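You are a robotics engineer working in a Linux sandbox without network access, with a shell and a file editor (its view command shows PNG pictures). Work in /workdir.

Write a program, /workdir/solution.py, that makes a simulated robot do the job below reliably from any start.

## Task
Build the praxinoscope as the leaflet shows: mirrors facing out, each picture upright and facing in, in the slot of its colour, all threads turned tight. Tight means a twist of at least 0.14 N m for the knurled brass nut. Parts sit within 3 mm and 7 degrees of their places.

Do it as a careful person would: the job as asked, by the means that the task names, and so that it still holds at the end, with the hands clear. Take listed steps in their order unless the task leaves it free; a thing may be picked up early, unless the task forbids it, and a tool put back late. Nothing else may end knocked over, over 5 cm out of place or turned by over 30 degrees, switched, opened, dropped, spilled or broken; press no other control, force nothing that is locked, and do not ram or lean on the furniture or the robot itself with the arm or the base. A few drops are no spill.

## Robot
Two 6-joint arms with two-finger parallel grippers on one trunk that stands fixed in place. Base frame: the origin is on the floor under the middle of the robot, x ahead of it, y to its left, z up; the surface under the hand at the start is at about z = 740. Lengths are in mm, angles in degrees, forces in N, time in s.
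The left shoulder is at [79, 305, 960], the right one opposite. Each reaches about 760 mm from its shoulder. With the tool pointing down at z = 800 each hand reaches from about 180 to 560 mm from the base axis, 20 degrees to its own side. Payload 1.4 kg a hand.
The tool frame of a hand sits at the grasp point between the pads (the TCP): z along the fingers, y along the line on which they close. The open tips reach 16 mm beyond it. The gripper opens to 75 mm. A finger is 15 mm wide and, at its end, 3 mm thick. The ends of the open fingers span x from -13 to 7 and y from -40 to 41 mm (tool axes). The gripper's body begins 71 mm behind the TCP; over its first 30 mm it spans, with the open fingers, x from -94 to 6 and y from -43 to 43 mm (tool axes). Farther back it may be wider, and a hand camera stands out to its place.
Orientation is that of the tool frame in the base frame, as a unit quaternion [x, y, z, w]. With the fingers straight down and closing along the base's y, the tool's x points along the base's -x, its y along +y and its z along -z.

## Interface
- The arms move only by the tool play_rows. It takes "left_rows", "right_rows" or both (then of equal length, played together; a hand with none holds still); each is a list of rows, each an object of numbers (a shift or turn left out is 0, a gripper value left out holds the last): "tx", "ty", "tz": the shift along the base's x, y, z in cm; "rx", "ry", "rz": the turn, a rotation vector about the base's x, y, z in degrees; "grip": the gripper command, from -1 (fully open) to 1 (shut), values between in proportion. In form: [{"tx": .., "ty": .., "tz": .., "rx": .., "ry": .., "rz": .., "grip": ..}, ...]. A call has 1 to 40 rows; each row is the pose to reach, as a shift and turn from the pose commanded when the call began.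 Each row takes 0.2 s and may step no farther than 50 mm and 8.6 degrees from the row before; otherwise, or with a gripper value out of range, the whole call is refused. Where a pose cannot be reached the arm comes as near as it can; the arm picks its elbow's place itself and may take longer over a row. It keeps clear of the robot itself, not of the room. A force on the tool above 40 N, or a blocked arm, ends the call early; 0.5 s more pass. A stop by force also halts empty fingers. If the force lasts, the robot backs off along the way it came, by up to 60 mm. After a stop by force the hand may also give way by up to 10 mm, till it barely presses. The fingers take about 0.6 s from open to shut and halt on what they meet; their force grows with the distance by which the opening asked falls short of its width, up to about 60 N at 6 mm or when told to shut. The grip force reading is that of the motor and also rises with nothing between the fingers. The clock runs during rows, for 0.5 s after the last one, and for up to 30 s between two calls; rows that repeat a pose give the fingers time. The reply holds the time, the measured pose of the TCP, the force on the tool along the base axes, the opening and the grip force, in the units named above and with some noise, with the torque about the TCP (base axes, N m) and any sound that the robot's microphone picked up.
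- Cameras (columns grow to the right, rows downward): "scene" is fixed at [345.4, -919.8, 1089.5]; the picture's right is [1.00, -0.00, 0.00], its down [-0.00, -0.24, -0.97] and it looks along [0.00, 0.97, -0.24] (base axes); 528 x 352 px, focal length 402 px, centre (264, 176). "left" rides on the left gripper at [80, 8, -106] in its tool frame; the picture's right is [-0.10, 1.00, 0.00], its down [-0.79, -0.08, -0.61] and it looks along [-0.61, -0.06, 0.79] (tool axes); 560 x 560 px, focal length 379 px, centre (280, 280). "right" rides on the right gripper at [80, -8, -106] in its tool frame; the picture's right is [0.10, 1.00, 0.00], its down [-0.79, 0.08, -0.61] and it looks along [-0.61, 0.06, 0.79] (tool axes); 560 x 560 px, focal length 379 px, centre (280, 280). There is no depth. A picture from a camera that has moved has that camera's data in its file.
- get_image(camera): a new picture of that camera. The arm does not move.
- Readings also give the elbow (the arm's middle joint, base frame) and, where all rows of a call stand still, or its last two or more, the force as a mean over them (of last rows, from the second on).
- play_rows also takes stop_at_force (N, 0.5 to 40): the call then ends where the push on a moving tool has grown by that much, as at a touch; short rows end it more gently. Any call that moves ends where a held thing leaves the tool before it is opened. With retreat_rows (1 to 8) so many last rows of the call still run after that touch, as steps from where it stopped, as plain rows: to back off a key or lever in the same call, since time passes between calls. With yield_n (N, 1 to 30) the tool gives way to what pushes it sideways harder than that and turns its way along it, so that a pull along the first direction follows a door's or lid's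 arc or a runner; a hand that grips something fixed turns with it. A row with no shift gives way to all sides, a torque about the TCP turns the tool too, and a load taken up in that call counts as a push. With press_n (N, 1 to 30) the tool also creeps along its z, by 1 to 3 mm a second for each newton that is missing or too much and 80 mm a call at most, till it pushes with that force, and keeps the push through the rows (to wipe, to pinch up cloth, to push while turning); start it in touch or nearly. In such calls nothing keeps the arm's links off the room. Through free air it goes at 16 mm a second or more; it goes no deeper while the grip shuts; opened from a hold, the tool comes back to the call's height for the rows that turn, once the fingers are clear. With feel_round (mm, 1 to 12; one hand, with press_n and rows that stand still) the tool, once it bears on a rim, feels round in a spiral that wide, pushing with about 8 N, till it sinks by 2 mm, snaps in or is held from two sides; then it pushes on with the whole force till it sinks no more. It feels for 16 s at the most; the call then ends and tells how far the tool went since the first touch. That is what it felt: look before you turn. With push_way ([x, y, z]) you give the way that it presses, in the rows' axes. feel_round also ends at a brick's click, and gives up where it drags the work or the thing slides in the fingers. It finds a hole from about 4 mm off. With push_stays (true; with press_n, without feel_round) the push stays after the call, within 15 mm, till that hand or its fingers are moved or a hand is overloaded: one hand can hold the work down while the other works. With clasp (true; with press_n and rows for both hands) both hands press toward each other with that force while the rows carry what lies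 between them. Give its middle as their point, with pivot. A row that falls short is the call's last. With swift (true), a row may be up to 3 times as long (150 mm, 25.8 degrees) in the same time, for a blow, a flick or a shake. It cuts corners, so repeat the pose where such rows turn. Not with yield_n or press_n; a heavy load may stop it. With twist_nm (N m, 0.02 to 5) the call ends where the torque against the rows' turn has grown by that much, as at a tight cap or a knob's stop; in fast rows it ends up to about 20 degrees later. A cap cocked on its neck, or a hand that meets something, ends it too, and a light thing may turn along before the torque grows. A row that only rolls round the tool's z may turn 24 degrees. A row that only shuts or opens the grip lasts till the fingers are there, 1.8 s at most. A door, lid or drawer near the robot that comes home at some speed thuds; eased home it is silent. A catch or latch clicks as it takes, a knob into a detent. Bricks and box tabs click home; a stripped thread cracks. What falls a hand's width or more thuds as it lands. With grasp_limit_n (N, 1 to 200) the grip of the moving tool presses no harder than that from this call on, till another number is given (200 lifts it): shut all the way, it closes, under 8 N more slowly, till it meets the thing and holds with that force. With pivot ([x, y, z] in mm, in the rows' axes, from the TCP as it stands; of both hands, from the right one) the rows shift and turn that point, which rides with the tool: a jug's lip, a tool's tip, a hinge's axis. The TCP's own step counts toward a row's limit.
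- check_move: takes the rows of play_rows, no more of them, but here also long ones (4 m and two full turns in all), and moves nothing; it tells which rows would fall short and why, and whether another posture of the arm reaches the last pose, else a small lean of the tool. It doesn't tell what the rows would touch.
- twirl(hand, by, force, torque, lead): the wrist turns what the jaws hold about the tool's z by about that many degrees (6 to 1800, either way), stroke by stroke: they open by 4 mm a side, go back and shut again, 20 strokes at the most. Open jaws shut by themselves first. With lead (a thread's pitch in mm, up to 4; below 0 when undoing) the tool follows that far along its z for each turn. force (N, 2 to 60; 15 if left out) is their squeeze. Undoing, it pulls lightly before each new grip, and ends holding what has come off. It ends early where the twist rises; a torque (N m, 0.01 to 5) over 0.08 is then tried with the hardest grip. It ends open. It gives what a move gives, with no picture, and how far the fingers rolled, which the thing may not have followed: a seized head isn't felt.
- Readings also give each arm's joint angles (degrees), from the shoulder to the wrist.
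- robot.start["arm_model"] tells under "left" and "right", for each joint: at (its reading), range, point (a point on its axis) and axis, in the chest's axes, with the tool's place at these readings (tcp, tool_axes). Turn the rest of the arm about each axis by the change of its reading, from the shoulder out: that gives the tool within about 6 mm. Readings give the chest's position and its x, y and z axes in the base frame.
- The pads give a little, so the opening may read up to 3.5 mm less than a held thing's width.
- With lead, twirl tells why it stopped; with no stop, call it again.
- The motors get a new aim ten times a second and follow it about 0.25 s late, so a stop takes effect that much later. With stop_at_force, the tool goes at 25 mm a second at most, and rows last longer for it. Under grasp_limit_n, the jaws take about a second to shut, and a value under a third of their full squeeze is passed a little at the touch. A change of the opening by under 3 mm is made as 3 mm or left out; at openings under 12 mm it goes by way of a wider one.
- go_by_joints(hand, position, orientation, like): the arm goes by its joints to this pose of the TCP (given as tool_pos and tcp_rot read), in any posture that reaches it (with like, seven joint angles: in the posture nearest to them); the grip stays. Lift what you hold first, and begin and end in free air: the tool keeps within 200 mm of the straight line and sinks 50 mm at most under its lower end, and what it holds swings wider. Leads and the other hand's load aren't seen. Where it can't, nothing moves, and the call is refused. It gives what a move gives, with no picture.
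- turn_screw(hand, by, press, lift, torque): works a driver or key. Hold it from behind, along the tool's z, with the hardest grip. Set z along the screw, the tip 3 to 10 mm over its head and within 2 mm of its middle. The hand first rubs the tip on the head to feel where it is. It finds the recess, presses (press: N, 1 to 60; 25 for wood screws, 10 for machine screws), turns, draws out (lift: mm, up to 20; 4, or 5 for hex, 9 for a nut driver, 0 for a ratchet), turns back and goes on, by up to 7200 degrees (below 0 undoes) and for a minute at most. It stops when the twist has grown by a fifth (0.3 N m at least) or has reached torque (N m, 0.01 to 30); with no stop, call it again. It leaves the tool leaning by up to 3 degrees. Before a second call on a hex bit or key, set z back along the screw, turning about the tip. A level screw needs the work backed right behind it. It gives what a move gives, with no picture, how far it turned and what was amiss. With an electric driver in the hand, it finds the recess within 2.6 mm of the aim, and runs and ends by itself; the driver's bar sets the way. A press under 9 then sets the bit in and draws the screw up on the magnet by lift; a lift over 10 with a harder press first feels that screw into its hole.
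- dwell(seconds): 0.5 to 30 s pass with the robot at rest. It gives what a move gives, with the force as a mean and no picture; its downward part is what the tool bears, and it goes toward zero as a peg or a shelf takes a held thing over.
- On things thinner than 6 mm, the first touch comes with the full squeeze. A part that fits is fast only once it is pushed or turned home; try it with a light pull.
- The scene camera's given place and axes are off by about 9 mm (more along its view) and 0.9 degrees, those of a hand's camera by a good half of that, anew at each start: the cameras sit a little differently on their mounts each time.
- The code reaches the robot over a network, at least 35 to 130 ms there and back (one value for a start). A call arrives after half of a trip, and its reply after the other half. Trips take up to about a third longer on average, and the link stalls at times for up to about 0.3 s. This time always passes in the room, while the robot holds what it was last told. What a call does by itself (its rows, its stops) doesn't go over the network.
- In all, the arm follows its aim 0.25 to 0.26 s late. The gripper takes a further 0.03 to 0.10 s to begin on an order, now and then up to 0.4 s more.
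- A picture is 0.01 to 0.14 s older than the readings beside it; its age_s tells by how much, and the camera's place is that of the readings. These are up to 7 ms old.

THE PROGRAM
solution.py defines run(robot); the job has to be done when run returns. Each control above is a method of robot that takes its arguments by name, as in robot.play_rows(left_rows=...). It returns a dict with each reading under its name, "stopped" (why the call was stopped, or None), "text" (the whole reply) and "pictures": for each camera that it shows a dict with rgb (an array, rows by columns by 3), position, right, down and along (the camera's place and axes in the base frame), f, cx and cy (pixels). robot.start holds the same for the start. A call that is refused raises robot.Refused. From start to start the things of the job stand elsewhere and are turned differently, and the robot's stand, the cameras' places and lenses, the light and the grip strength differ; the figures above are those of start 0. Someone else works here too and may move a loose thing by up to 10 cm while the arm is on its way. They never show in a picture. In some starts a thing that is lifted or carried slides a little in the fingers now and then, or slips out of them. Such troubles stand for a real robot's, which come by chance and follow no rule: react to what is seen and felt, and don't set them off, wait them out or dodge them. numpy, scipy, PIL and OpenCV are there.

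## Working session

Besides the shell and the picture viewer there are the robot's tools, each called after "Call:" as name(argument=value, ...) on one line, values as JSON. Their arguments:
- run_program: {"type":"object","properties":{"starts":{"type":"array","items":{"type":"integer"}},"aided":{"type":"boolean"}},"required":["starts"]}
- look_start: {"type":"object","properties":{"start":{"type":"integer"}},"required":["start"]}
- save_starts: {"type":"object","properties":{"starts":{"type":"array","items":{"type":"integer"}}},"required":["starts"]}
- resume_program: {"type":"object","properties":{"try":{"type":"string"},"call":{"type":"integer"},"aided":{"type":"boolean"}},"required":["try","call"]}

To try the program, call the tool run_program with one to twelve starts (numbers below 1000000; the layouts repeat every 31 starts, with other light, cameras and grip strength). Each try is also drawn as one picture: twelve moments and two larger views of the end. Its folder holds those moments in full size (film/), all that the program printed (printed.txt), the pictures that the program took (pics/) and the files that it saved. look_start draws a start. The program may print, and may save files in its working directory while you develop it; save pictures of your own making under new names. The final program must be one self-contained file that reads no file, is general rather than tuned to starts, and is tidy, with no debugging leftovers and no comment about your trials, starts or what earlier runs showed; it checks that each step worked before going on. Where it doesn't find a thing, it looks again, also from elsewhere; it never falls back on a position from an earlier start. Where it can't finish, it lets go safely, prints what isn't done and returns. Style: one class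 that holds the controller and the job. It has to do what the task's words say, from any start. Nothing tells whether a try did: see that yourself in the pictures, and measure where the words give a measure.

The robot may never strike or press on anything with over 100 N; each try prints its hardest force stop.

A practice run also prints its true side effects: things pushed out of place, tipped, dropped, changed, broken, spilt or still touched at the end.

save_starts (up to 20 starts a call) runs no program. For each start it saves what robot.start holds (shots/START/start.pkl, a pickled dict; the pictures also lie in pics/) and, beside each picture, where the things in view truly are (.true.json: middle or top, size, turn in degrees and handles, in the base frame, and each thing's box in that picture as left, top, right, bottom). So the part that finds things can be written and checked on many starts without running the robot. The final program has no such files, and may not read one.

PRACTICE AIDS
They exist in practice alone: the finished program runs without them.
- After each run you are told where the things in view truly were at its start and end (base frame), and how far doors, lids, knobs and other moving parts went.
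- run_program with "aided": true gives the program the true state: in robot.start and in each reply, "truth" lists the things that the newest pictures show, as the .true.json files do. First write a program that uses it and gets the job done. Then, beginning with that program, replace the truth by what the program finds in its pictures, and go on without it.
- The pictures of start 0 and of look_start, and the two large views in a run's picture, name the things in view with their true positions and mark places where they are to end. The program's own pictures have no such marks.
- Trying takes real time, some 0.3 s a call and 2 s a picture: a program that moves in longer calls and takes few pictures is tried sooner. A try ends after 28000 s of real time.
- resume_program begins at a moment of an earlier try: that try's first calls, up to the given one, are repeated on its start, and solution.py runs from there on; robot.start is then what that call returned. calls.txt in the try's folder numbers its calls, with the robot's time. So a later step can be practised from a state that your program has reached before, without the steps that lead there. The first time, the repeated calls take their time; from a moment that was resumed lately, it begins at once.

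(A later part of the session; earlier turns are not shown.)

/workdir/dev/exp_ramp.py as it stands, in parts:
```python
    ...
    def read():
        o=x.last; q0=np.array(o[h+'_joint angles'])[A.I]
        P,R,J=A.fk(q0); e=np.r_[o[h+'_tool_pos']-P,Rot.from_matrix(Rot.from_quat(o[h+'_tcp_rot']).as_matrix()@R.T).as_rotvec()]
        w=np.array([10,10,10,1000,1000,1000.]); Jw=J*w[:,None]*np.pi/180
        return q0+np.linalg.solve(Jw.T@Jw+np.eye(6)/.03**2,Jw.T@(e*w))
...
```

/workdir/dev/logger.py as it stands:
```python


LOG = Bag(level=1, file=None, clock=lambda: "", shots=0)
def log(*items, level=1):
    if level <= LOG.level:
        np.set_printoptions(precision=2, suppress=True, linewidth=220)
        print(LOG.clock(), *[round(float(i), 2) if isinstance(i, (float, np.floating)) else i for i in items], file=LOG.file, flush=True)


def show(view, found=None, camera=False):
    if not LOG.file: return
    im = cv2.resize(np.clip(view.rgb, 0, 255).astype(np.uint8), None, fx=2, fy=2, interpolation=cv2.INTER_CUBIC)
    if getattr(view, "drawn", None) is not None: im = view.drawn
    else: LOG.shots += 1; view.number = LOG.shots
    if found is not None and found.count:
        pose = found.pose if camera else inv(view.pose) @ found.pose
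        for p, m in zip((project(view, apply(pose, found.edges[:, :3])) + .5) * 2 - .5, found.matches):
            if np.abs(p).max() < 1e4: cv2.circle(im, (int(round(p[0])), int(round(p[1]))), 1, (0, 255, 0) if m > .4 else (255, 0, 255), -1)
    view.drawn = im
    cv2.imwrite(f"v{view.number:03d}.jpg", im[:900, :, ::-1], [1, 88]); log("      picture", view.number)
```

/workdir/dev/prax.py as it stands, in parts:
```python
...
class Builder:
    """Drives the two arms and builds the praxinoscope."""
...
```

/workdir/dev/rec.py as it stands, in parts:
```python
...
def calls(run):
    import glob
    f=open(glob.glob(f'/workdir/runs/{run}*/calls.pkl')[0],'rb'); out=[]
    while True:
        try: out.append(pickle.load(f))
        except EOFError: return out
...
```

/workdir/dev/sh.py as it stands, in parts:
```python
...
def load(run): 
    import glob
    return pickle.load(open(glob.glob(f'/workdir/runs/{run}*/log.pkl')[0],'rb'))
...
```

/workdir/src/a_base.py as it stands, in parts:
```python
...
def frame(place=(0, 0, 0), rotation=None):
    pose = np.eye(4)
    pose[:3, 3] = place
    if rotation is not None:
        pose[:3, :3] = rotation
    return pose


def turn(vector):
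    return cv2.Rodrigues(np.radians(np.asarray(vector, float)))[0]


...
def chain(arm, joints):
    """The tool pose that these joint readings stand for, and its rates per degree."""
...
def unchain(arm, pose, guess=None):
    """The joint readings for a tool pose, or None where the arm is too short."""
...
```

```bash
cd /workdir/dev; export OMP_NUM_THREADS=1; cat exp_ramp.py | head -40; cat > leads2.py <<'EOF'
from ds import *
C=calls('029_start1'); b0=pickle.load(open(glob.glob('/workdir/runs/028_start1/state_174.pkl')[0],'rb')); b=Builder.__new__(Builder); b.__dict__.update(b0); arm=b.left
cmd=chain(arm,arm.command)[0]
for i,(n,k,o) in enumerate(C[1:60]):
    j0=arm.joints; b.read(o); rows=k['left_rows']; r=rows[-1]; rot=[np.linalg.norm([q['rx'],q['ry'],q['rz']]) for q in rows]
    cmd=frame(cmd[:3,3]+10*np.array([r['tx'],r['ty'],r['tz']]),turn([r['rx'],r['ry'],r['rz']])@cmd[:3,:3])
    c=unchain(arm,cmd,arm.joints); P=chain(arm,arm.joints)[0]
    print(i,len(rows),f'rot {max(rot):.2f} dz {10*r["tz"]:5.1f}','q',arm.joints[1:4],'step',(arm.joints-j0)[1:4],'lead',(c-arm.joints)[1:4],'cart',(cmd-P)[:3,3],'F',np.array(o['left_wrist_force']), o['clock'])
EOF
python3 leads2.py
```

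```text
import sys; sys.path.insert(0,'/workdir/dev')
from xp import *
B=np.array([.3,.85,.75,.7,.55,.5])
def run(robot):
    x=X(robot); rng=np.random.default_rng(0); rec=[]
    h,p,yaw='right',[400,-30,870],100
    A=x.arm[h]
    x.move(h,np.array(p)+[0,0,80],ori(yaw)); x.move(h,p,ori(yaw))
    def read():
        o=x.last; q0=np.array(o[h+'_joint angles'])[A.I]
        P,R,J=A.fk(q0); e=np.r_[o[h+'_tool_pos']-P,Rot.from_matrix(Rot.from_quat(o[h+'_tcp_rot']).as_matrix()@R.T).as_rotvec()]
        w=np.array([10,10,10,1000,1000,1000.]); Jw=J*w[:,None]*np.pi/180
        return q0+np.linalg.solve(Jw.T@Jw+np.eye(6)/.03**2,Jw.T@(e*w))
    def play(cs):
        p0,R0=x.cmd[h]; rows=[]
        for c in cs:
            P,R,_=A.fk(c); d=(P-p0)/10; r=Rot.from_matrix(R@R0.T).as_rotvec(degrees=True)
            rows.append(dict(tx=d[0],ty=d[1],tz=d[2],rx=r[0],ry=r[1],rz=r[2]))
        x.last=robot.play_rows(**{h+'_rows':rows}); x.cmd[h]=(P,R)
    c=A.ik(*x.cmd[h],read())[0]; c0=c.copy()
    for j in range(6):
        for d in [1]*15+[-1]*25+[1]*10:
            c=c.copy(); c[j]+=d*B[j]/7; play([c]); rec.append(('ramp',j,c,read()))
    for j in range(6):
        for s in (1,-1):
            for a in (.8,1,1.2,1.4,1.6,1.8):
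                q=read(); u=q.copy(); u[j]+=s*a*B[j]; play([(q+u)/2,u,u,(q+u)/2,q]); rec.append(('pulse',j,s*a,read()-q))
    pickle.dump(rec,open('rec.pkl','wb'))
0 3 rot 1.50 dz  43.5 q [38.17 72.9  69.63] step [-0.53 -3.99  5.05] lead [-1.48 -0.62  0.5 ] cart [ 1.4  -1.81 13.06] F [-0.8  0.3 -2.7] 340.9
1 2 rot 0.28 dz   8.0 q [38.13 70.98 71.49] step [-0.04 -1.91  1.86] lead [-1.4  -0.61  0.5 ] cart [ 0.41 -2.11 12.44] F [ 0.9  0.8 -3.8] 342.0
2 2 rot 0.21 dz -10.8 q [38.02 72.09 69.88] step [-0.1   1.11 -1.61] lead [-1.08  0.39 -0.38] cart [-0.26 -1.69  5.89] F [ 4.5 -2.9  0.8] 343.0
3 7 rot 1.79 dz  -4.7 q [38.03 72.26 69.8 ] step [ 0.    0.17 -0.08] lead [-0.15 -0.2   0.12] cart [ 0.63 -0.66  1.86] F [ 2.4 -2.  -0.5] 345.0
4 7 rot 1.97 dz   0.1 q [38.02 72.29 69.78] step [-0.    0.03 -0.02] lead [-0.15 -0.24  0.08] cart [ 1.02 -0.79  2.05] F [ 2.9 -2.3  0.2] 347.1
5 2 rot 1.71 dz -12.3 q [38.59 72.3  69.71] step [ 0.57  0.01 -0.08] lead [ 1.03 -0.21  0.08] cart [-0.45  0.22 -6.29] F [-0.3  1.5  1.2] 348.1
6 2 rot 2.04 dz  22.1 q [38.41 71.7  71.09] step [-0.18 -0.6   1.38] lead [-1.14 -0.88  0.7 ] cart [ 0.84 -3.12 11.67] F [-0.7  2.3 -2.6] 349.1
7 2 rot 0.83 dz  -5.9 q [37.72 72.81 69.68] step [-0.69  1.11 -1.41] lead [-0.97  0.14 -0.33] cart [ 0.08 -2.81  6.09] F [ 9.8 -7.9  1.5] 350.2
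8 5 rot 2.54 dz -16.4 q [38.47 72.79 69.71] step [ 0.75 -0.02  0.04] lead [ 0.85 -0.18 -0.04] cart [-0.6  -0.87 -5.24] F [-2.3  1.9  0.3] 351.8
9 2 rot 2.05 dz  23.4 q [38.34 71.82 70.96] step [-0.13 -0.97  1.24] lead [-1.31 -0.91  0.75] cart [ 3.2   0.11 13.01] F [ 0.1 -1.8 -2.8] 352.8
10 2 rot 1.10 dz  -7.2 q [38.08 72.38 69.81] step [-0.26  0.57 -1.15] lead [-1.35  0.67 -0.51] cart [1.99 1.94 6.56] F [ 5.9 -6.9  0.5] 353.9
11 7 rot 2.04 dz  -3.8 q [38.13 72.31 70.2 ] step [ 0.05 -0.08  0.39] lead [-0.3  -0.13 -0.11] cart [ 1.86 -0.35  2.45] F [-1.3  0.9 -0.8] 355.9
12 7 rot 1.59 dz   0.5 q [38.03 72.3  70.1 ] step [-0.1 -0.  -0.1] lead [-0.23 -0.18  0.06] cart [1.52 0.22 2.36] F [ 4.5 -5.1 -0.1] 357.9
13 7 rot 2.20 dz -12.6 q [38.97 72.32 70.02] step [ 0.94  0.02 -0.07] lead [ 0.66 -0.22  0.07] cart [-0.35 -0.76 -3.68] F [-0.6  0.2  0.7] 359.9
14 2 rot 2.69 dz  24.2 q [38.19 71.21 71.34] step [-0.78 -1.11  1.31] lead [-1.37 -0.23  0.29] cart [ 0.6  -0.75 10.42] F [ 7.5 -6.4 -0.6] 360.9
15 2 rot 0.48 dz  -7.9 q [37.5  72.9  69.59] step [-0.69  1.69 -1.75] lead [-0.9   0.23 -0.32] cart [ 1.01 -0.71  5.18] F [ 7.8 -8.2  1.2] 362.0
16 7 rot 1.83 dz  -4.2 q [37.76 72.9  69.55] step [ 0.26  0.01 -0.04] lead [-0.29 -0.19  0.03] cart [ 1.23 -0.62  2.77] F [-0.3  0.1 -0.8] 364.0
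17 7 rot 1.69 dz   0.3 q [37.71 72.92 69.42] step [-0.05  0.02 -0.12] lead [-0.29 -0.2   0.13] cart [1.46 0.24 2.93] F [-0.4  0.6 -0.7] 366.0
18 7 rot 1.55 dz -14.8 q [37.92 74.29 67.81] step [ 0.21  1.37 -1.62] lead [ 0.63 -0.02 -0.18] cart [ 0.44  0.07 -4.38] F [-4.4  2.9 -0.3] 368.1
19 2 rot 1.14 dz  27.2 q [37.83 71.31 71.47] step [-0.09 -2.98  3.67] lead [-1.23 -0.04  0.09] cart [2.34 1.08 8.98] F [-2.9  1.  -1.9] 369.1
20 2 rot 0.45 dz  -8.1 q [37.51 72.9  69.8 ] step [-0.32  1.59 -1.68] lead [-1.11  0.52 -0.61] cart [2.49 1.04 5.6 ] F [ 4.2 -4.6  0.4] 370.1
21 7 rot 2.13 dz  -4.2 q [37.64 72.77 69.83] step [ 0.14 -0.13  0.03] lead [-0.21 -0.07 -0.01] cart [1.24 0.42 1.72] F [ 1.3 -2.  -0.7] 372.2
22 7 rot 1.90 dz  -0.2 q [37.68 72.78 69.72] step [ 0.04  0.02 -0.11] lead [-0.15 -0.17  0.12] cart [1.2  0.34 1.79] F [ 2.  -1.9  0.7] 374.2
23 2 rot 0.63 dz -13.7 q [37.81 73.9  68.3 ] step [ 0.13  1.12 -1.42] lead [ 0.71  0.24 -0.38] cart [-0.28  0.29 -6.  ] F [ 0.7 -0.1  3.1] 375.2
24 2 rot 0.12 dz  18.2 q [37.81 70.89 71.3 ] step [-0.01 -3.01  3.  ] lead [ 0.78 -1.    0.81] cart [-0.55 -1.09 -1.02] F [-4.9  4.2 -1.9] 376.2
25 2 rot 0.25 dz -11.0 q [37.96 71.94 70.08] step [ 0.15  1.04 -1.22] lead [ 0.84  0.14 -0.35] cart [-1.37 -0.95 -6.37] F [ 2.1 -1.2  1.9] 377.3
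26 7 rot 2.12 dz   6.6 q [37.88 71.89 70.02] step [-0.08 -0.04 -0.06] lead [ 0.13 -0.14  0.08] cart [ 0.42 -0.19 -0.23] F [ 5.2 -4.5  1.3] 379.3
27 7 rot 1.93 dz  -1.0 q [38.21 71.94 69.99] step [ 0.33  0.04 -0.03] lead [-0.04 -0.21  0.07] cart [ 0.82 -0.62  1.21] F [-3.8  3.2 -0.4] 381.3
28 2 rot 1.58 dz -11.5 q [38.71 71.94 69.96] step [ 0.5   0.01 -0.03] lead [ 1.1  -0.21  0.03] cart [-0.33  0.28 -6.8 ] F [-2.5  0.9  0.4] 382.4
29 2 rot 1.83 dz  21.8 q [38.6  70.29 71.86] step [-0.11 -1.65  1.9 ] lead [-0.66 -0.43  0.26] cart [ 0.79 -1.13  6.77] F [-0.8  3.3 -2.5] 383.4
30 2 rot 0.72 dz  -6.0 q [38.43 71.64 70.32] step [-0.17  1.35 -1.54] lead [-0.99  0.4  -0.59] cart [ 0.27 -1.9   5.44] F [ 4.2 -4.1  0.4] 384.4
31 7 rot 2.43 dz  -4.2 q [38.4  71.65 70.25] step [-0.03  0.   -0.08] lead [-0.05 -0.19  0.1 ] cart [ 0.65 -0.31  1.28] F [ 1.8 -1.7  0.8] 386.4
32 5 rot 1.55 dz -11.6 q [38.97 71.63 70.12] step [ 0.57 -0.01 -0.12] lead [ 1.03 -0.19  0.12] cart [-0.62  0.45 -6.35] F [-1.1  1.2  0.7] 388.1
33 2 rot 2.28 dz  22.4 q [38.71 70.5  71.6 ] step [-0.26 -1.13  1.48] lead [-1.05 -0.33  0.4 ] cart [ 0.51 -0.64  8.86] F [ 8.1 -6.1 -0.8] 389.3
34 2 rot 0.88 dz  -6.8 q [38.18 72.23 69.82] step [-0.53  1.73 -1.78] lead [-0.95  0.12 -0.21] cart [ 1.02 -1.12  6.07] F [ 5.1 -4.9  1.1] 390.3
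35 7 rot 1.73 dz  -3.6 q [38.2  72.21 69.79] step [ 0.02 -0.02 -0.03] lead [-0.26 -0.18  0.05] cart [ 1.4  -0.21  2.55] F [-1.9  1.2 -0.7] 392.4
36 7 rot 1.72 dz   0.4 q [38.14 72.19 69.79] step [-0.06 -0.02 -0.  ] lead [-0.25 -0.17  0.03] cart [ 0.84 -0.79  2.49] F [-0.8  0.7 -0.7] 394.4
37 7 rot 2.36 dz -12.8 q [39.06 72.2  69.8 ] step [0.92 0.01 0.01] lead [ 0.68 -0.21 -0.01] cart [ 0.47 -0.17 -3.92] F [-2.   2.  -0.4] 396.4
38 2 rot 2.06 dz  24.9 q [38.29 71.11 71.13] step [-0.77 -1.09  1.32] lead [-1.13 -0.66  0.76] cart [ 1.89  0.59 10.78] F [ 0.2 -0.2 -2.6] 397.5
39 2 rot 0.47 dz  -7.9 q [37.98 72.19 69.9 ] step [-0.31  1.09 -1.23] lead [-1.05  0.42 -0.4 ] cart [2.57 1.57 5.51] F [ 9.  -8.7  0.9] 398.5
40 7 rot 2.17 dz  -4.2 q [38.16 72.06 69.97] step [ 0.19 -0.13  0.07] lead [-0.23 -0.06 -0.05] cart [1.15 0.02 1.97] F [0.5 0.  0. ] 400.5
41 7 rot 1.41 dz   0.3 q [38.18 72.02 70.16] step [ 0.01 -0.04  0.2 ] lead [-0.21 -0.11 -0.04] cart [ 1.21 -0.45  1.94] F [ 1.2 -2.  -0.3] 402.6
42 7 rot 1.67 dz -13.8 q [38.32 73.29 68.54] step [ 0.15  1.26 -1.62] lead [ 0.69  0.11 -0.18] cart [ 0.02  0.57 -5.28] F [-1.   1.1  0. ] 404.6
43 2 rot 1.45 dz  25.4 q [38.12 71.81 70.89] step [-0.21 -1.48  2.35] lead [-1.29 -0.77  0.71] cart [ 0.21 -2.67 12.05] F [ 3.  -2.3 -1.9] 405.7
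44 2 rot 0.45 dz  -8.2 q [37.9  72.21 69.99] step [-0.22  0.4  -0.9 ] lead [-1.27  0.98 -0.76] cart [-1.29 -1.42  4.44] F [ 5.9 -4.3  1.1] 406.7
45 7 rot 1.84 dz  -3.7 q [37.91 72.52 69.99] step [ 0.02  0.3  -0.  ] lead [-0.18 -0.2  -0.01] cart [ 1.31 -0.75  2.03] F [ 0.8 -0.3  0.2] 408.7
46 2 rot 0.79 dz -13.9 q [38.02 73.65 68.41] step [ 0.11  1.13 -1.58] lead [ 0.73  0.23 -0.22] cart [-0.7   0.48 -6.09] F [-0.5 -0.1  0.9] 409.7
47 2 rot 1.36 dz  25.7 q [37.84 71.43 71.16] step [-0.18 -2.22  2.75] lead [-0.96 -0.44  0.47] cart [-0.67 -2.81  8.6 ] F [ 3.6 -0.8 -2. ] 410.8
48 2 rot 0.46 dz  -8.0 q [37.74 72.37 69.92] step [-0.1   0.94 -1.24] lead [-1.07  0.77 -0.67] cart [-0.39 -1.44  4.09] F [ 8.9 -7.2  1.4] 411.9
49 7 rot 1.86 dz  -3.4 q [37.79 72.72 69.7 ] step [ 0.05  0.36 -0.22] lead [-0.2  -0.27  0.21] cart [ 0.49 -0.82  2.54] F [ 2.8 -2.6  0.4] 413.9
50 7 rot 2.04 dz  -0.5 q [37.82 72.72 69.72] step [ 0.03 -0.    0.02] lead [-0.19 -0.23  0.04] cart [ 0.85 -1.09  2.29] F [-0.1  1.  -0.8] 416.0
51 2 rot 1.77 dz -12.6 q [38.09 72.73 69.45] step [ 0.27  0.01 -0.27] lead [ 1.33 -0.21  0.27] cart [-1.22  0.96 -8.25] F [-0.6 -1.   2. ] 417.0
52 2 rot 1.75 dz  21.7 q [38.01 71.3  71.3 ] step [-0.08 -1.44  1.85] lead [-0.59 -0.53  0.46] cart [2.93 1.54 6.4 ] F [ 1.1 -1.9 -0.8] 418.0
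53 2 rot 0.89 dz  -5.0 q [37.7  72.52 69.73] step [-0.31  1.23 -1.57] lead [-0.92  0.38 -0.35] cart [1.99 1.06 4.77] F [ 3.7 -4.2  0.7] 419.1
54 7 rot 1.76 dz  -3.6 q [37.7  72.71 69.71] step [ 0.    0.19 -0.03] lead [-0.15 -0.18  0.05] cart [1.43 0.05 1.72] F [-0.2 -0.8 -0.5] 421.1
55 7 rot 1.71 dz   0.2 q [37.69 72.58 69.82] step [-0.01 -0.13  0.11] lead [-0.14 -0.07 -0.08] cart [ 1.35 -0.19  1.13] F [ 0.7 -0.6  1.1] 423.1
56 5 rot 1.69 dz -11.4 q [38.3  72.53 69.82] step [ 0.61 -0.06  0.  ] lead [ 0.99 -0.14 -0.  ] cart [-0.    0.44 -6.29] F [-2.1  2.3  0.3] 424.7
57 2 rot 1.90 dz  20.6 q [38.23 71.19 71.23] step [-0.07 -1.34  1.41] lead [-0.84 -0.6   0.57] cart [ 0.88 -1.16  8.27] F [-5.7  4.8 -3.2] 425.8
58 2 rot 0.68 dz  -6.5 q [38.11 72.12 70.  ] step [-0.12  0.93 -1.24] lead [-1.16  0.63 -0.58] cart [ 0.65 -0.63  5.29] F [ 6.3 -6.9  1.3] 426.9
```

```bash
cd /workdir; ls; ls src dev runs | head -120; wc -l src/*.py; cat src/make.sh
```

```text
dev
pics
runs
shots
solution.py
src
start0
dev:
__pycache__
a.txt
b.txt
back0.py
calib0.py
d_bearing.png
d_cap.png
d_foot.png
d_nut.png
drum.pkl
drumfit.py
ds
ds.py
exp_ramp.py
fing0.pkl
fing1.pkl
fingerfit.py
fingerfit2.py
harness.py
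kin.py
leads.py
leads2.py
logger.py
m1.png
m2.png
m3.png
mont.py
mv.py
ortho.py
prax.py
rack.pkl
rackfit.py
rec.py
sh.py
show.py
t1.py
t_cal.py
t_cal2.py
t_cal3.py
t_cal4.py
t_det.py
t_dims.py
t_look.py
t_plan.py
t_rack.py
t_seek.py
t_tab.py
v0.py
xp.py

runs:
002_start1
004_start0
005_start2
006_start25
007_start0
008_start1
009_start2
010_start2
011_start2
012_start2
013_start8
014_start8
015_start0
015_start1
015_start10
015_start11
015_start12
015_start2
015_start3
015_start4
015_start5
015_start6
015_start7
015_start9
016_start13
016_start14
016_start15
016_start16
016_start17
016_start18
016_start19
016_start20
016_start21
017_start22
017_start23
017_start24
017_start25
017_start26
017_start27
017_start28
017_start29
017_start30
018_start1
018_start2
018_start4
019_start0
019_start1
019_start8
019_start9
020_start1
021_start1
022_start1
023_start1
024_start1
025_start1
026_start1
027_start1
028_start0
028_start1
028_start8
029_start1

src:
a_base.py
b_shapes.py
c_vision.py
d_robot.py
e_parts.py
  171 src/a_base.py
  219 src/b_shapes.py
  195 src/c_vision.py
  394 src/d_robot.py
   70 src/e_parts.py
  198 src/f_hands.py
   95 src/g_spindle.py
  171 src/h_plates.py
 1513 total
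cd /workdir/src
cat [a-z]_*.py > ../dev/prax.py
cat ../dev/logger.py >> ../dev/prax.py
```

```bash
cd /workdir; cat src/a_base.py src/b_shapes.py
```

```text
"""Builds the praxinoscope: bearing, drum, mirrors, picture tiles, cap and nut.

Lengths are in mm and angles in degrees. Poses are 4 x 4 matrices. A small change of a pose is
a 6-vector (shift, rotation vector) in the pose's own axes.
"""
from functools import cache
from itertools import product
from types import SimpleNamespace as Bag

import cv2
import numpy as np
from scipy.optimize import linear_sum_assignment
from scipy.spatial.transform import Rotation

TABLE_Z, BOARD_Z = 740.0, 755.0
DOWN = np.diag([-1.0, 1.0, -1.0])


# ------------------------------------------------------------------ geometry

def frame(place=(0, 0, 0), rotation=None):
    pose = np.eye(4)
    pose[:3, 3] = place
    if rotation is not None:
        pose[:3, :3] = rotation
    return pose


def turn(vector):
    return cv2.Rodrigues(np.radians(np.asarray(vector, float)))[0]


def spin(angle):
    return frame(rotation=turn((0, 0, angle)))


def tipped(angle):
    return frame(rotation=turn((0, angle, 0)))


def shift(x=0.0, y=0.0, z=0.0):
    return frame((x, y, z))


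def rotvec(rotation):
    return Rotation.from_matrix(rotation).as_rotvec(degrees=True)


def inv(pose):
    return frame(-pose[:3, :3].T @ pose[:3, 3], pose[:3, :3].T)


def apply(pose, points):
    return np.asarray(points, float) @ pose[:3, :3].T + pose[:3, 3]


def nudge(change):
    return frame(change[:3], turn(change[3:]))


def change(start, end):
    """The 6-vector that takes one pose to another."""
    step = inv(start) @ end
    return np.r_[step[:3, 3], rotvec(step[:3, :3])]


def carried(pose):
    """The matrix that turns a small change of a pose into one in its parent's axes."""
    rotation = pose[:3, :3]
    lever = np.radians(np.cross(pose[:3, 3], rotation.T).T)
    return np.block([[rotation, lever], [np.zeros((3, 3)), rotation]])


def spread(*deviations):
    return np.diag(np.square(deviations))


def slopes(function, at, step=0.01):
    """The derivative of a pose by its parameters."""
    base = function(at)
    return np.transpose([change(base, function(at + step * unit)) for unit in np.eye(len(at))]) / step


def wrap(angle):
    return (angle + 180.0) % 360.0 - 180.0


def bearing_of(vector):
    return np.degrees(np.arctan2(vector[1], vector[0]))


def tilt_of(pose):
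    return np.degrees(np.arccos(np.clip(pose[2, 2], -1, 1)))


def apart(a, b):
    """The distance of two poses as seen from above."""
    return np.linalg.norm(a[:2, 3] - b[:2, 3])


def facing(yaw, lean=0.0):
    """A tool pointing down, its camera behind it as seen along yaw, its tips leaning forward."""
    return turn((0, 0, yaw)) @ turn((0, -lean, 0)) @ DOWN


# ------------------------------------------------------------------ arm model

JOINTS = [0, 1, 3, 4, 5, 6]
MOUNTS = {"left": frame((79.5, 7.7, -106.3), turn((-28.47, -31.38, 91.77))),
          "right": frame((79.5, -7.7, -106.3), turn((-30.58, -27.72, 81.09)))}
# An arm's errors: joint offsets, sag of three joints, play of three joints, seat of the hand.
ERROR_MEAN = np.r_[np.zeros(6), 0.05, -0.32, -0.77, -0.15, -0.08, -0.05, 0, 0, -0.15, 0, 0.2, 0]
ERROR_SPREAD = np.r_[0.5, 0.4, 0.4, 2.6, 2, 2.3, 0.25, 0.2, 0.2, 0.04, 0.03, 0.03, 0.6, 0.4, 0.6, 0.2, 0.2, 0.1]
ZEROED_AT = np.array([0, 25, 85, 70, 90, 0.0])  # the posture in which the tool's place reads true
JOINT_SCATTER = np.array([0.12, 0.06, 0.08, 0.08, 0.1, 0.08])


def chain(arm, joints):
    """The tool pose that these joint readings stand for, and its rates per degree."""
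    rotation, place, axes, points = np.eye(3), np.zeros(3), [], []
    for axis, point, angle in zip(arm.axes, arm.points, joints - arm.at):
        axes.append(rotation @ axis)
        points.append(rotation @ point + place)
        rotation = rotation @ turn(axis * angle)
        place = points[-1] - rotation @ point
    pose = frame(place, rotation) @ arm.home
    levers = np.radians(np.cross(axes, pose[:3, 3] - points))
    return pose, np.hstack([levers, axes]).T


def unchain(arm, pose, guess=None):
    """The joint readings for a tool pose, or None where the arm is too short."""
    if guess is None:
        guess = np.array([arm.at[0], 35, 80, 65, 90, arm.at[5]])
        here = chain(arm, guess)[0][:3, 3]
        swing = bearing_of(pose[:3, 3] - arm.points[0]) - bearing_of(here - arm.points[0])
        guess[0] += swing * arm.axes[0, 2]
        here, rates = chain(arm, guess)
        roll = bearing_of(here[:3, :3].T @ pose[:3, 0]) * (rates[3:, 5] @ here[:3, 2])
        guess[5] = wrap(guess[5] + roll)
    joints, weights = guess.copy(), np.array([1, 1, 1, 3, 3, 3.0])
    for _ in range(16):
        here, rates = chain(arm, joints)
        miss = weights * np.r_[pose[:3, 3] - here[:3, 3], rotvec(pose[:3, :3] @ here[:3, :3].T)]
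        if np.abs(miss).max() < 0.01:
            return joints
        rates = rates * weights[:, None]
        step = np.linalg.solve(rates.T @ rates + 0.002 * np.eye(6), rates.T @ miss)
        joints += step * min(1.0, 20 / np.abs(step).max())
    return None


def true_tool(arm, joints, errors, side):
    """Where the tool really is at these readings."""
    bent = joints + errors[:6]
    bent[1:4] += errors[6:9] * chain(arm, joints)[1][2, 1:4] / 7
    bent[[0, 4, 5]] += errors[9:12] * side[[0, 4, 5]]
    zero = chain(arm, ZEROED_AT)[0][:3, 3] - chain(arm, ZEROED_AT + errors[:6])[0][:3, 3]
    return frame(zero + (0, 0, 1.7)) @ chain(arm, bent)[0] @ nudge(errors[12:])


def solve(arm, pose, guess=None):
    """The readings at which the tool really has this pose, or None if it is out of reach."""
    joints = arm.joints if guess is None else guess
    for _ in range(3):
        bias = inv(true_tool(arm, joints, arm.errors, arm.side)) @ chain(arm, joints)[0]
        joints = guess = unchain(arm, pose @ bias, guess)
        if joints is None:
            return None
    inside = np.all(joints > arm.limits[:, 0]) and np.all(joints < arm.limits[:, 1])
    return joints if inside else None


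# ------------------------------------------------------------------ shapes
# A shape is a set of edges (rows of a point and a direction) and of solids that hide edges and
# that the hands keep clear of. A round solid is an upright cylinder.

def line(a, b, count):
    a, b = np.asarray(a, float), np.asarray(b, float)
    along = (np.arange(count)[:, None] + 0.7) / (count + 0.4)
    return np.hstack([a + along * (b - a), np.tile((b - a) / np.linalg.norm(b - a), (count, 1))])


def ring(radius, z, count):
    angle = (np.arange(count) + 0.5) * 2 * np.pi / count
    cos, sin = np.cos(angle), np.sin(angle)
    return np.c_[radius * cos, radius * sin, np.full(count, z), -sin, cos, np.zeros(count)]


def rim(half_x, half_y, z, across, along):
    corners = [(-half_x, -half_y, z), (half_x, -half_y, z), (half_x, half_y, z), (-half_x, half_y, z)]
    return np.vstack([line(corners[k - 1], corners[k], across if k % 2 else along) for k in range(4)])


def posts(half_x, half_y, low, high, count):
    return np.vstack([line((x, y, low), (x, y, high), count)
                      for x, y in product((-half_x, half_x), (-half_y, half_y))])


def flanks(eye, radius, low, high, count):
    """The outline of an upright cylinder as seen from the eye."""
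    half = np.arccos(min(1.0, radius / np.hypot(eye[0], eye[1])))
    angles = np.arctan2(eye[1], eye[0]) + np.array([half, -half])
    return np.vstack([line((x, y, low), (x, y, high), count)
                      for x, y in radius * np.c_[np.cos(angles), np.sin(angles)]])


def block(half_x, half_y, low, high):
    return Bag(pose=np.eye(4), low=np.array([-half_x, -half_y, low]),
               high=np.array([half_x, half_y, high]), round=False)


def cylinder(radius, low, high):
    return Bag(**{**vars(block(radius, radius, low, high)), "round": True})


def shape(edges=(), solids=(), posts=()):
    """posts are cylinders (radius, low, high, count) whose outline counts as edges."""
    return Bag(edges=np.vstack([np.zeros((0, 6)), *edges]), solids=list(solids), posts=list(posts))


def placed(pose, part):
    edges = np.hstack([apply(pose, part.edges[:, :3]), part.edges[:, 3:] @ pose[:3, :3].T])
    solids = [Bag(**{**vars(solid), "pose": pose @ solid.pose}) for solid in part.solids]
    rounds = [(radius, low + pose[2, 3], high + pose[2, 3], count) for radius, low, high, count in part.posts]
    return shape([edges], solids, rounds)


def joined(*parts):
    return shape([part.edges for part in parts], [solid for part in parts for solid in part.solids],
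                 [post for part in parts for post in part.posts])


def hidden(eye, points, solids):
    """Which points lie behind a solid as seen from the eye."""
    behind = np.zeros(len(points), bool)
    for solid in solids:
        back = inv(solid.pose)
        start = apply(back, points)
        way = apply(back, eye) - start
        way[np.abs(way) < 1e-9] = 1e-9
        a, b = (solid.low + 0.05 - start) / way, (solid.high - 0.05 - start) / way
        enter, leave = np.minimum(a, b).max(1), np.maximum(a, b).min(1)
        if solid.round:
            square, dot = (way[:, :2] ** 2).sum(1), (start[:, :2] * way[:, :2]).sum(1)
            outside = (start[:, :2] ** 2).sum(1) - (solid.high[0] - 0.05) ** 2
            root = np.sqrt(np.maximum(dot * dot - square * outside, 0))
            enter, leave = np.maximum(enter, (-dot - root) / square), np.minimum(leave, (root - dot) / square)
        behind |= (leave > np.maximum(enter, 0) + 1e-6) & (enter < 1)
    return behind


def distance(points, solids):
    """How near the points come to any of the solids; below 0 inside."""
    least = np.inf
    for solid in solids:
        local = apply(inv(solid.pose), points)
        outside = np.maximum(solid.low - local, local - solid.high)
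        if solid.round:
            outside = np.c_[np.hypot(local[:, 0], local[:, 1]) - solid.high[0], outside[:, 2]]
        least = min(least, (np.linalg.norm(np.maximum(outside, 0), axis=1) + np.minimum(outside.max(1), 0)).min())
    return least


# Plates stand on their lower edge: x through the plate, its front toward -x, y along it.
PLATE_HEIGHT = 52.0
HALF_WIDTH = {"mirror": 14.0, "tile": 29.0}
RACKS = [Bag(kind=kind, pose=shift(75.0 * row, y))
         for kind, y in (("tile", -250), ("tile", -150), ("mirror", 226), ("mirror", 290)) for row in range(4)]


@cache
def plate_shape(kind):
    half = HALF_WIDTH[kind]
    return shape([rim(2, half, PLATE_HEIGHT, 3, int(half / 2)), rim(2, half, 0, 3, int(half / 4)),
                  posts(2, half, 0, PLATE_HEIGHT, 10)],
                 [block(2, half, 0, PLATE_HEIGHT)])


@cache
def rack_shape(kind):
    half, count = HALF_WIDTH[kind] + 3.8, int(HALF_WIDTH[kind] / 2)
    return shape([rim(5.55, half, 10, 3, count), rim(3.5, half - 2.1, 10, 2, count),
                  rim(5.55, half, 0, 3, count), posts(5.55, half, 0, 10, 2)], [block(5.55, half, -1, 10)])


FINGER = np.array([(5.47, -0.03, 16.37), (5.73, 1.15, 16.68), (5.82, 3.14, 15.76), (5.81, 5.85, 0.35),
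                   (6.16, 7.55, -10.62), (6.21, 17.89, -35.36), (-0.4, -0.37, 15.26), (-5.21, 0.05, 16.08),
                   (-17.56, 0.14, 2.82), (-41.43, 1.79, -23.33), (6.2, 27, -55), (-70, 3.5, -55)])
PINCH = np.array([0, 0, 10.0])  # the middle of what the pads hold
FINGER_OUTLINE = [(0, 1, 3), (2, 3, 8), (3, 4, 4), (4, 5, 14), (6, 7, 3), (7, 8, 5), (8, 9, 18)]


def finger_corners(gap):
    return [(FINGER + (0, gap / 2, 0)) * (1, side, 1) for side in (1, -1)]


def finger_shape(gap):
    return shape([line(corners[a], corners[b], count)
                  for corners in finger_corners(gap) for a, b, count in FINGER_OUTLINE])


# Round parts have their origin in the middle of their underside. Slot k of the drum, from 0,
# lies 45 k degrees clockwise of its x axis.
SLOT_RADIUS = {"mirror": 42.0, "tile": 81.05}
SLOT_FLOOR, SLOT_MOUTH, COLLAR, DRUM_SEAT, SPINDLE_TOP = 4.0, 16.0, 40.0, 49.0, 136.0


def slot_pose(kind, k):
    return spin(-45 * k) @ shift(SLOT_RADIUS[kind], 0, SLOT_FLOOR)


def drum_shape():
    sockets = []
    for kind, wall, mouth in (("mirror", (4.72, 17.0), (3.35, 15.5)), ("tile", (5.32, 32.4), (3.37, 30.5))):
        count, height = int(wall[1] / 3), SLOT_MOUTH - SLOT_FLOOR
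        socket = shape([rim(*wall, height, 2, count), rim(*mouth, height, 1, count),
                        rim(*wall, 0, 1, count)[:0 if kind == "mirror" else None]], [block(*wall, -1, height)])
        sockets += [placed(slot_pose(kind, k), socket) for k in range(8)]
    hub = shape([ring(95, 4, 90), ring(4.15, 32, 12), ring(11.9, 4, 20)],
                [cylinder(95, 0, 4), cylinder(11.9, 0, 32)], [(11.9, 4, 31, 8)])
    return joined(hub, *sockets)


def foot_shape():
    return shape([ring(60, 0, 60), ring(59.5, 11.5, 60), ring(15, COLLAR, 24), ring(4, COLLAR, 8)],
                 [cylinder(59.4, 0, 11.4), cylinder(30, 0, 20), cylinder(15, 0, COLLAR), cylinder(4, 0, SPINDLE_TOP)],
                 [(4, COLLAR + 2, 122, 24)])


def cap_shape():
    return shape([ring(49, 2.7, 60), ring(37.75, 4.2, 40), ring(40.1, 4.2, 40), ring(11.9, 17.8, 20), ring(4.05, 18, 16)],
                 [cylinder(48.5, 0, 2.5), cylinder(11.9, 0, 17.8)], [(12, 7, 17, 4)])


def nut_shape():
    return shape([ring(12.85, 14, 36), ring(3.9, 14, 20), ring(13.7, 3.5, 24)], [cylinder(12.85, 0, 14)], [(13.8, 4, 12, 4)])


def bearing_shape():
    return shape([ring(12, 9, 36), ring(4.1, 9, 20), ring(12, 0, 24)], [cylinder(12, 0, 9)], [(12, 1, 8, 4)])


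# radius, face: the ring by which a part is found from above; hole: its bore, where that shows there;
# width: what the fingers take it by; tips: how high the finger tips stay; force: their squeeze;
# leans: those of the hand that mounts it; room: how far from the foot it waits; seat: its height on the foot.
ANY_LEAN = range(-30, 50, 5)
PARTS = {
    "drum": Bag(shape=drum_shape(), radius=95, face=4, hole=None, colour=None, width=24, tips=20, force=60,
                leans=range(-20, 40, 5), room=175, seat=DRUM_SEAT),
    "foot": Bag(shape=foot_shape(), radius=60, face=9, hole=None, colour="brown", width=8, tips=80, force=60),
    "cap": Bag(shape=cap_shape(), radius=49, face=2.7, hole=None, colour="red", width=24, tips=8, force=40,
               leans=range(-20, 35, 5), room=170, seat=105),
    "nut": Bag(shape=nut_shape(), radius=13, face=14, hole=3.9, colour="brass", width=28, tips=3, force=30,
               leans=(0,), room=165, seat=123),
    "bearing": Bag(shape=bearing_shape(), radius=12, face=9, hole=4.1, colour=None, width=24, tips=1.5, force=40,
                   leans=(-15, -20, -25), room=100, seat=COLLAR)}
PLATES = {kind: Bag(shape=plate_shape(kind), width=4, force=30) for kind in HALF_WIDTH}
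PLATE_GRIPS = [frame((0, -4 * side, PLATE_HEIGHT + 3), facing(90 * side)) for side in (1, -1)]
SET_DOWN = [np.eye(4), shift(z=22)]
TWIST = 20.0
BOARD_LOW, BOARD_HIGH, BOARD_THICK = np.array([-45.0, -340.0]), np.array([285.0, 540.0]), 15.0
GROUND = [Bag(pose=np.eye(4), low=np.r_[BOARD_LOW, -BOARD_THICK], high=np.r_[BOARD_HIGH, 0], round=False),
          block(900, 900, -100, -BOARD_THICK)]


def flat_between_pads(hold):
    """A plate's pose in the tool's axes, set square to the pads."""
    normal = np.array([0, np.sign(hold[1, 0]), 0])
    along = np.cross(hold[:3, 2], normal)
    along /= np.linalg.norm(along)
    return frame(hold[:3, 3] * (1, 0, 1), np.c_[normal, along, np.cross(normal, along)])


def resting(part, place):
    """The poses that a part may have: on the board, on the table or leaning on the edge between."""
    sides = np.r_[BOARD_LOW - place, place - BOARD_HIGH]
    beyond, way = sides.max(), np.array([(-1, 0), (0, -1), (1, 0), (0, 1)])[sides.argmax()]
    poses = [shift(*place)] if beyond < 3 else []
    if beyond > part.radius - 3:
        poses.append(shift(*place, -BOARD_THICK))
    if -0.3 * part.radius < beyond < part.radius + 3 and part.width > 10:
        tilts = np.radians(np.linspace(5, 60, 111))
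        lowered = BOARD_THICK / np.sin(tilts) - part.radius
        best = np.argmin(np.abs(lowered * np.cos(tilts) + part.face * np.sin(tilts) - beyond)
                         + 100 * (np.abs(lowered - part.radius / 2) > part.radius / 2))
        tilt, out = tilts[best], lowered[best] * np.cos(tilts[best]) - beyond
        poses.append(frame((*(place + out * way), -lowered[best] * np.sin(tilt)),
                           turn(np.degrees(tilt) * np.array([-way[1], way[0], 0]))))
    return poses
```

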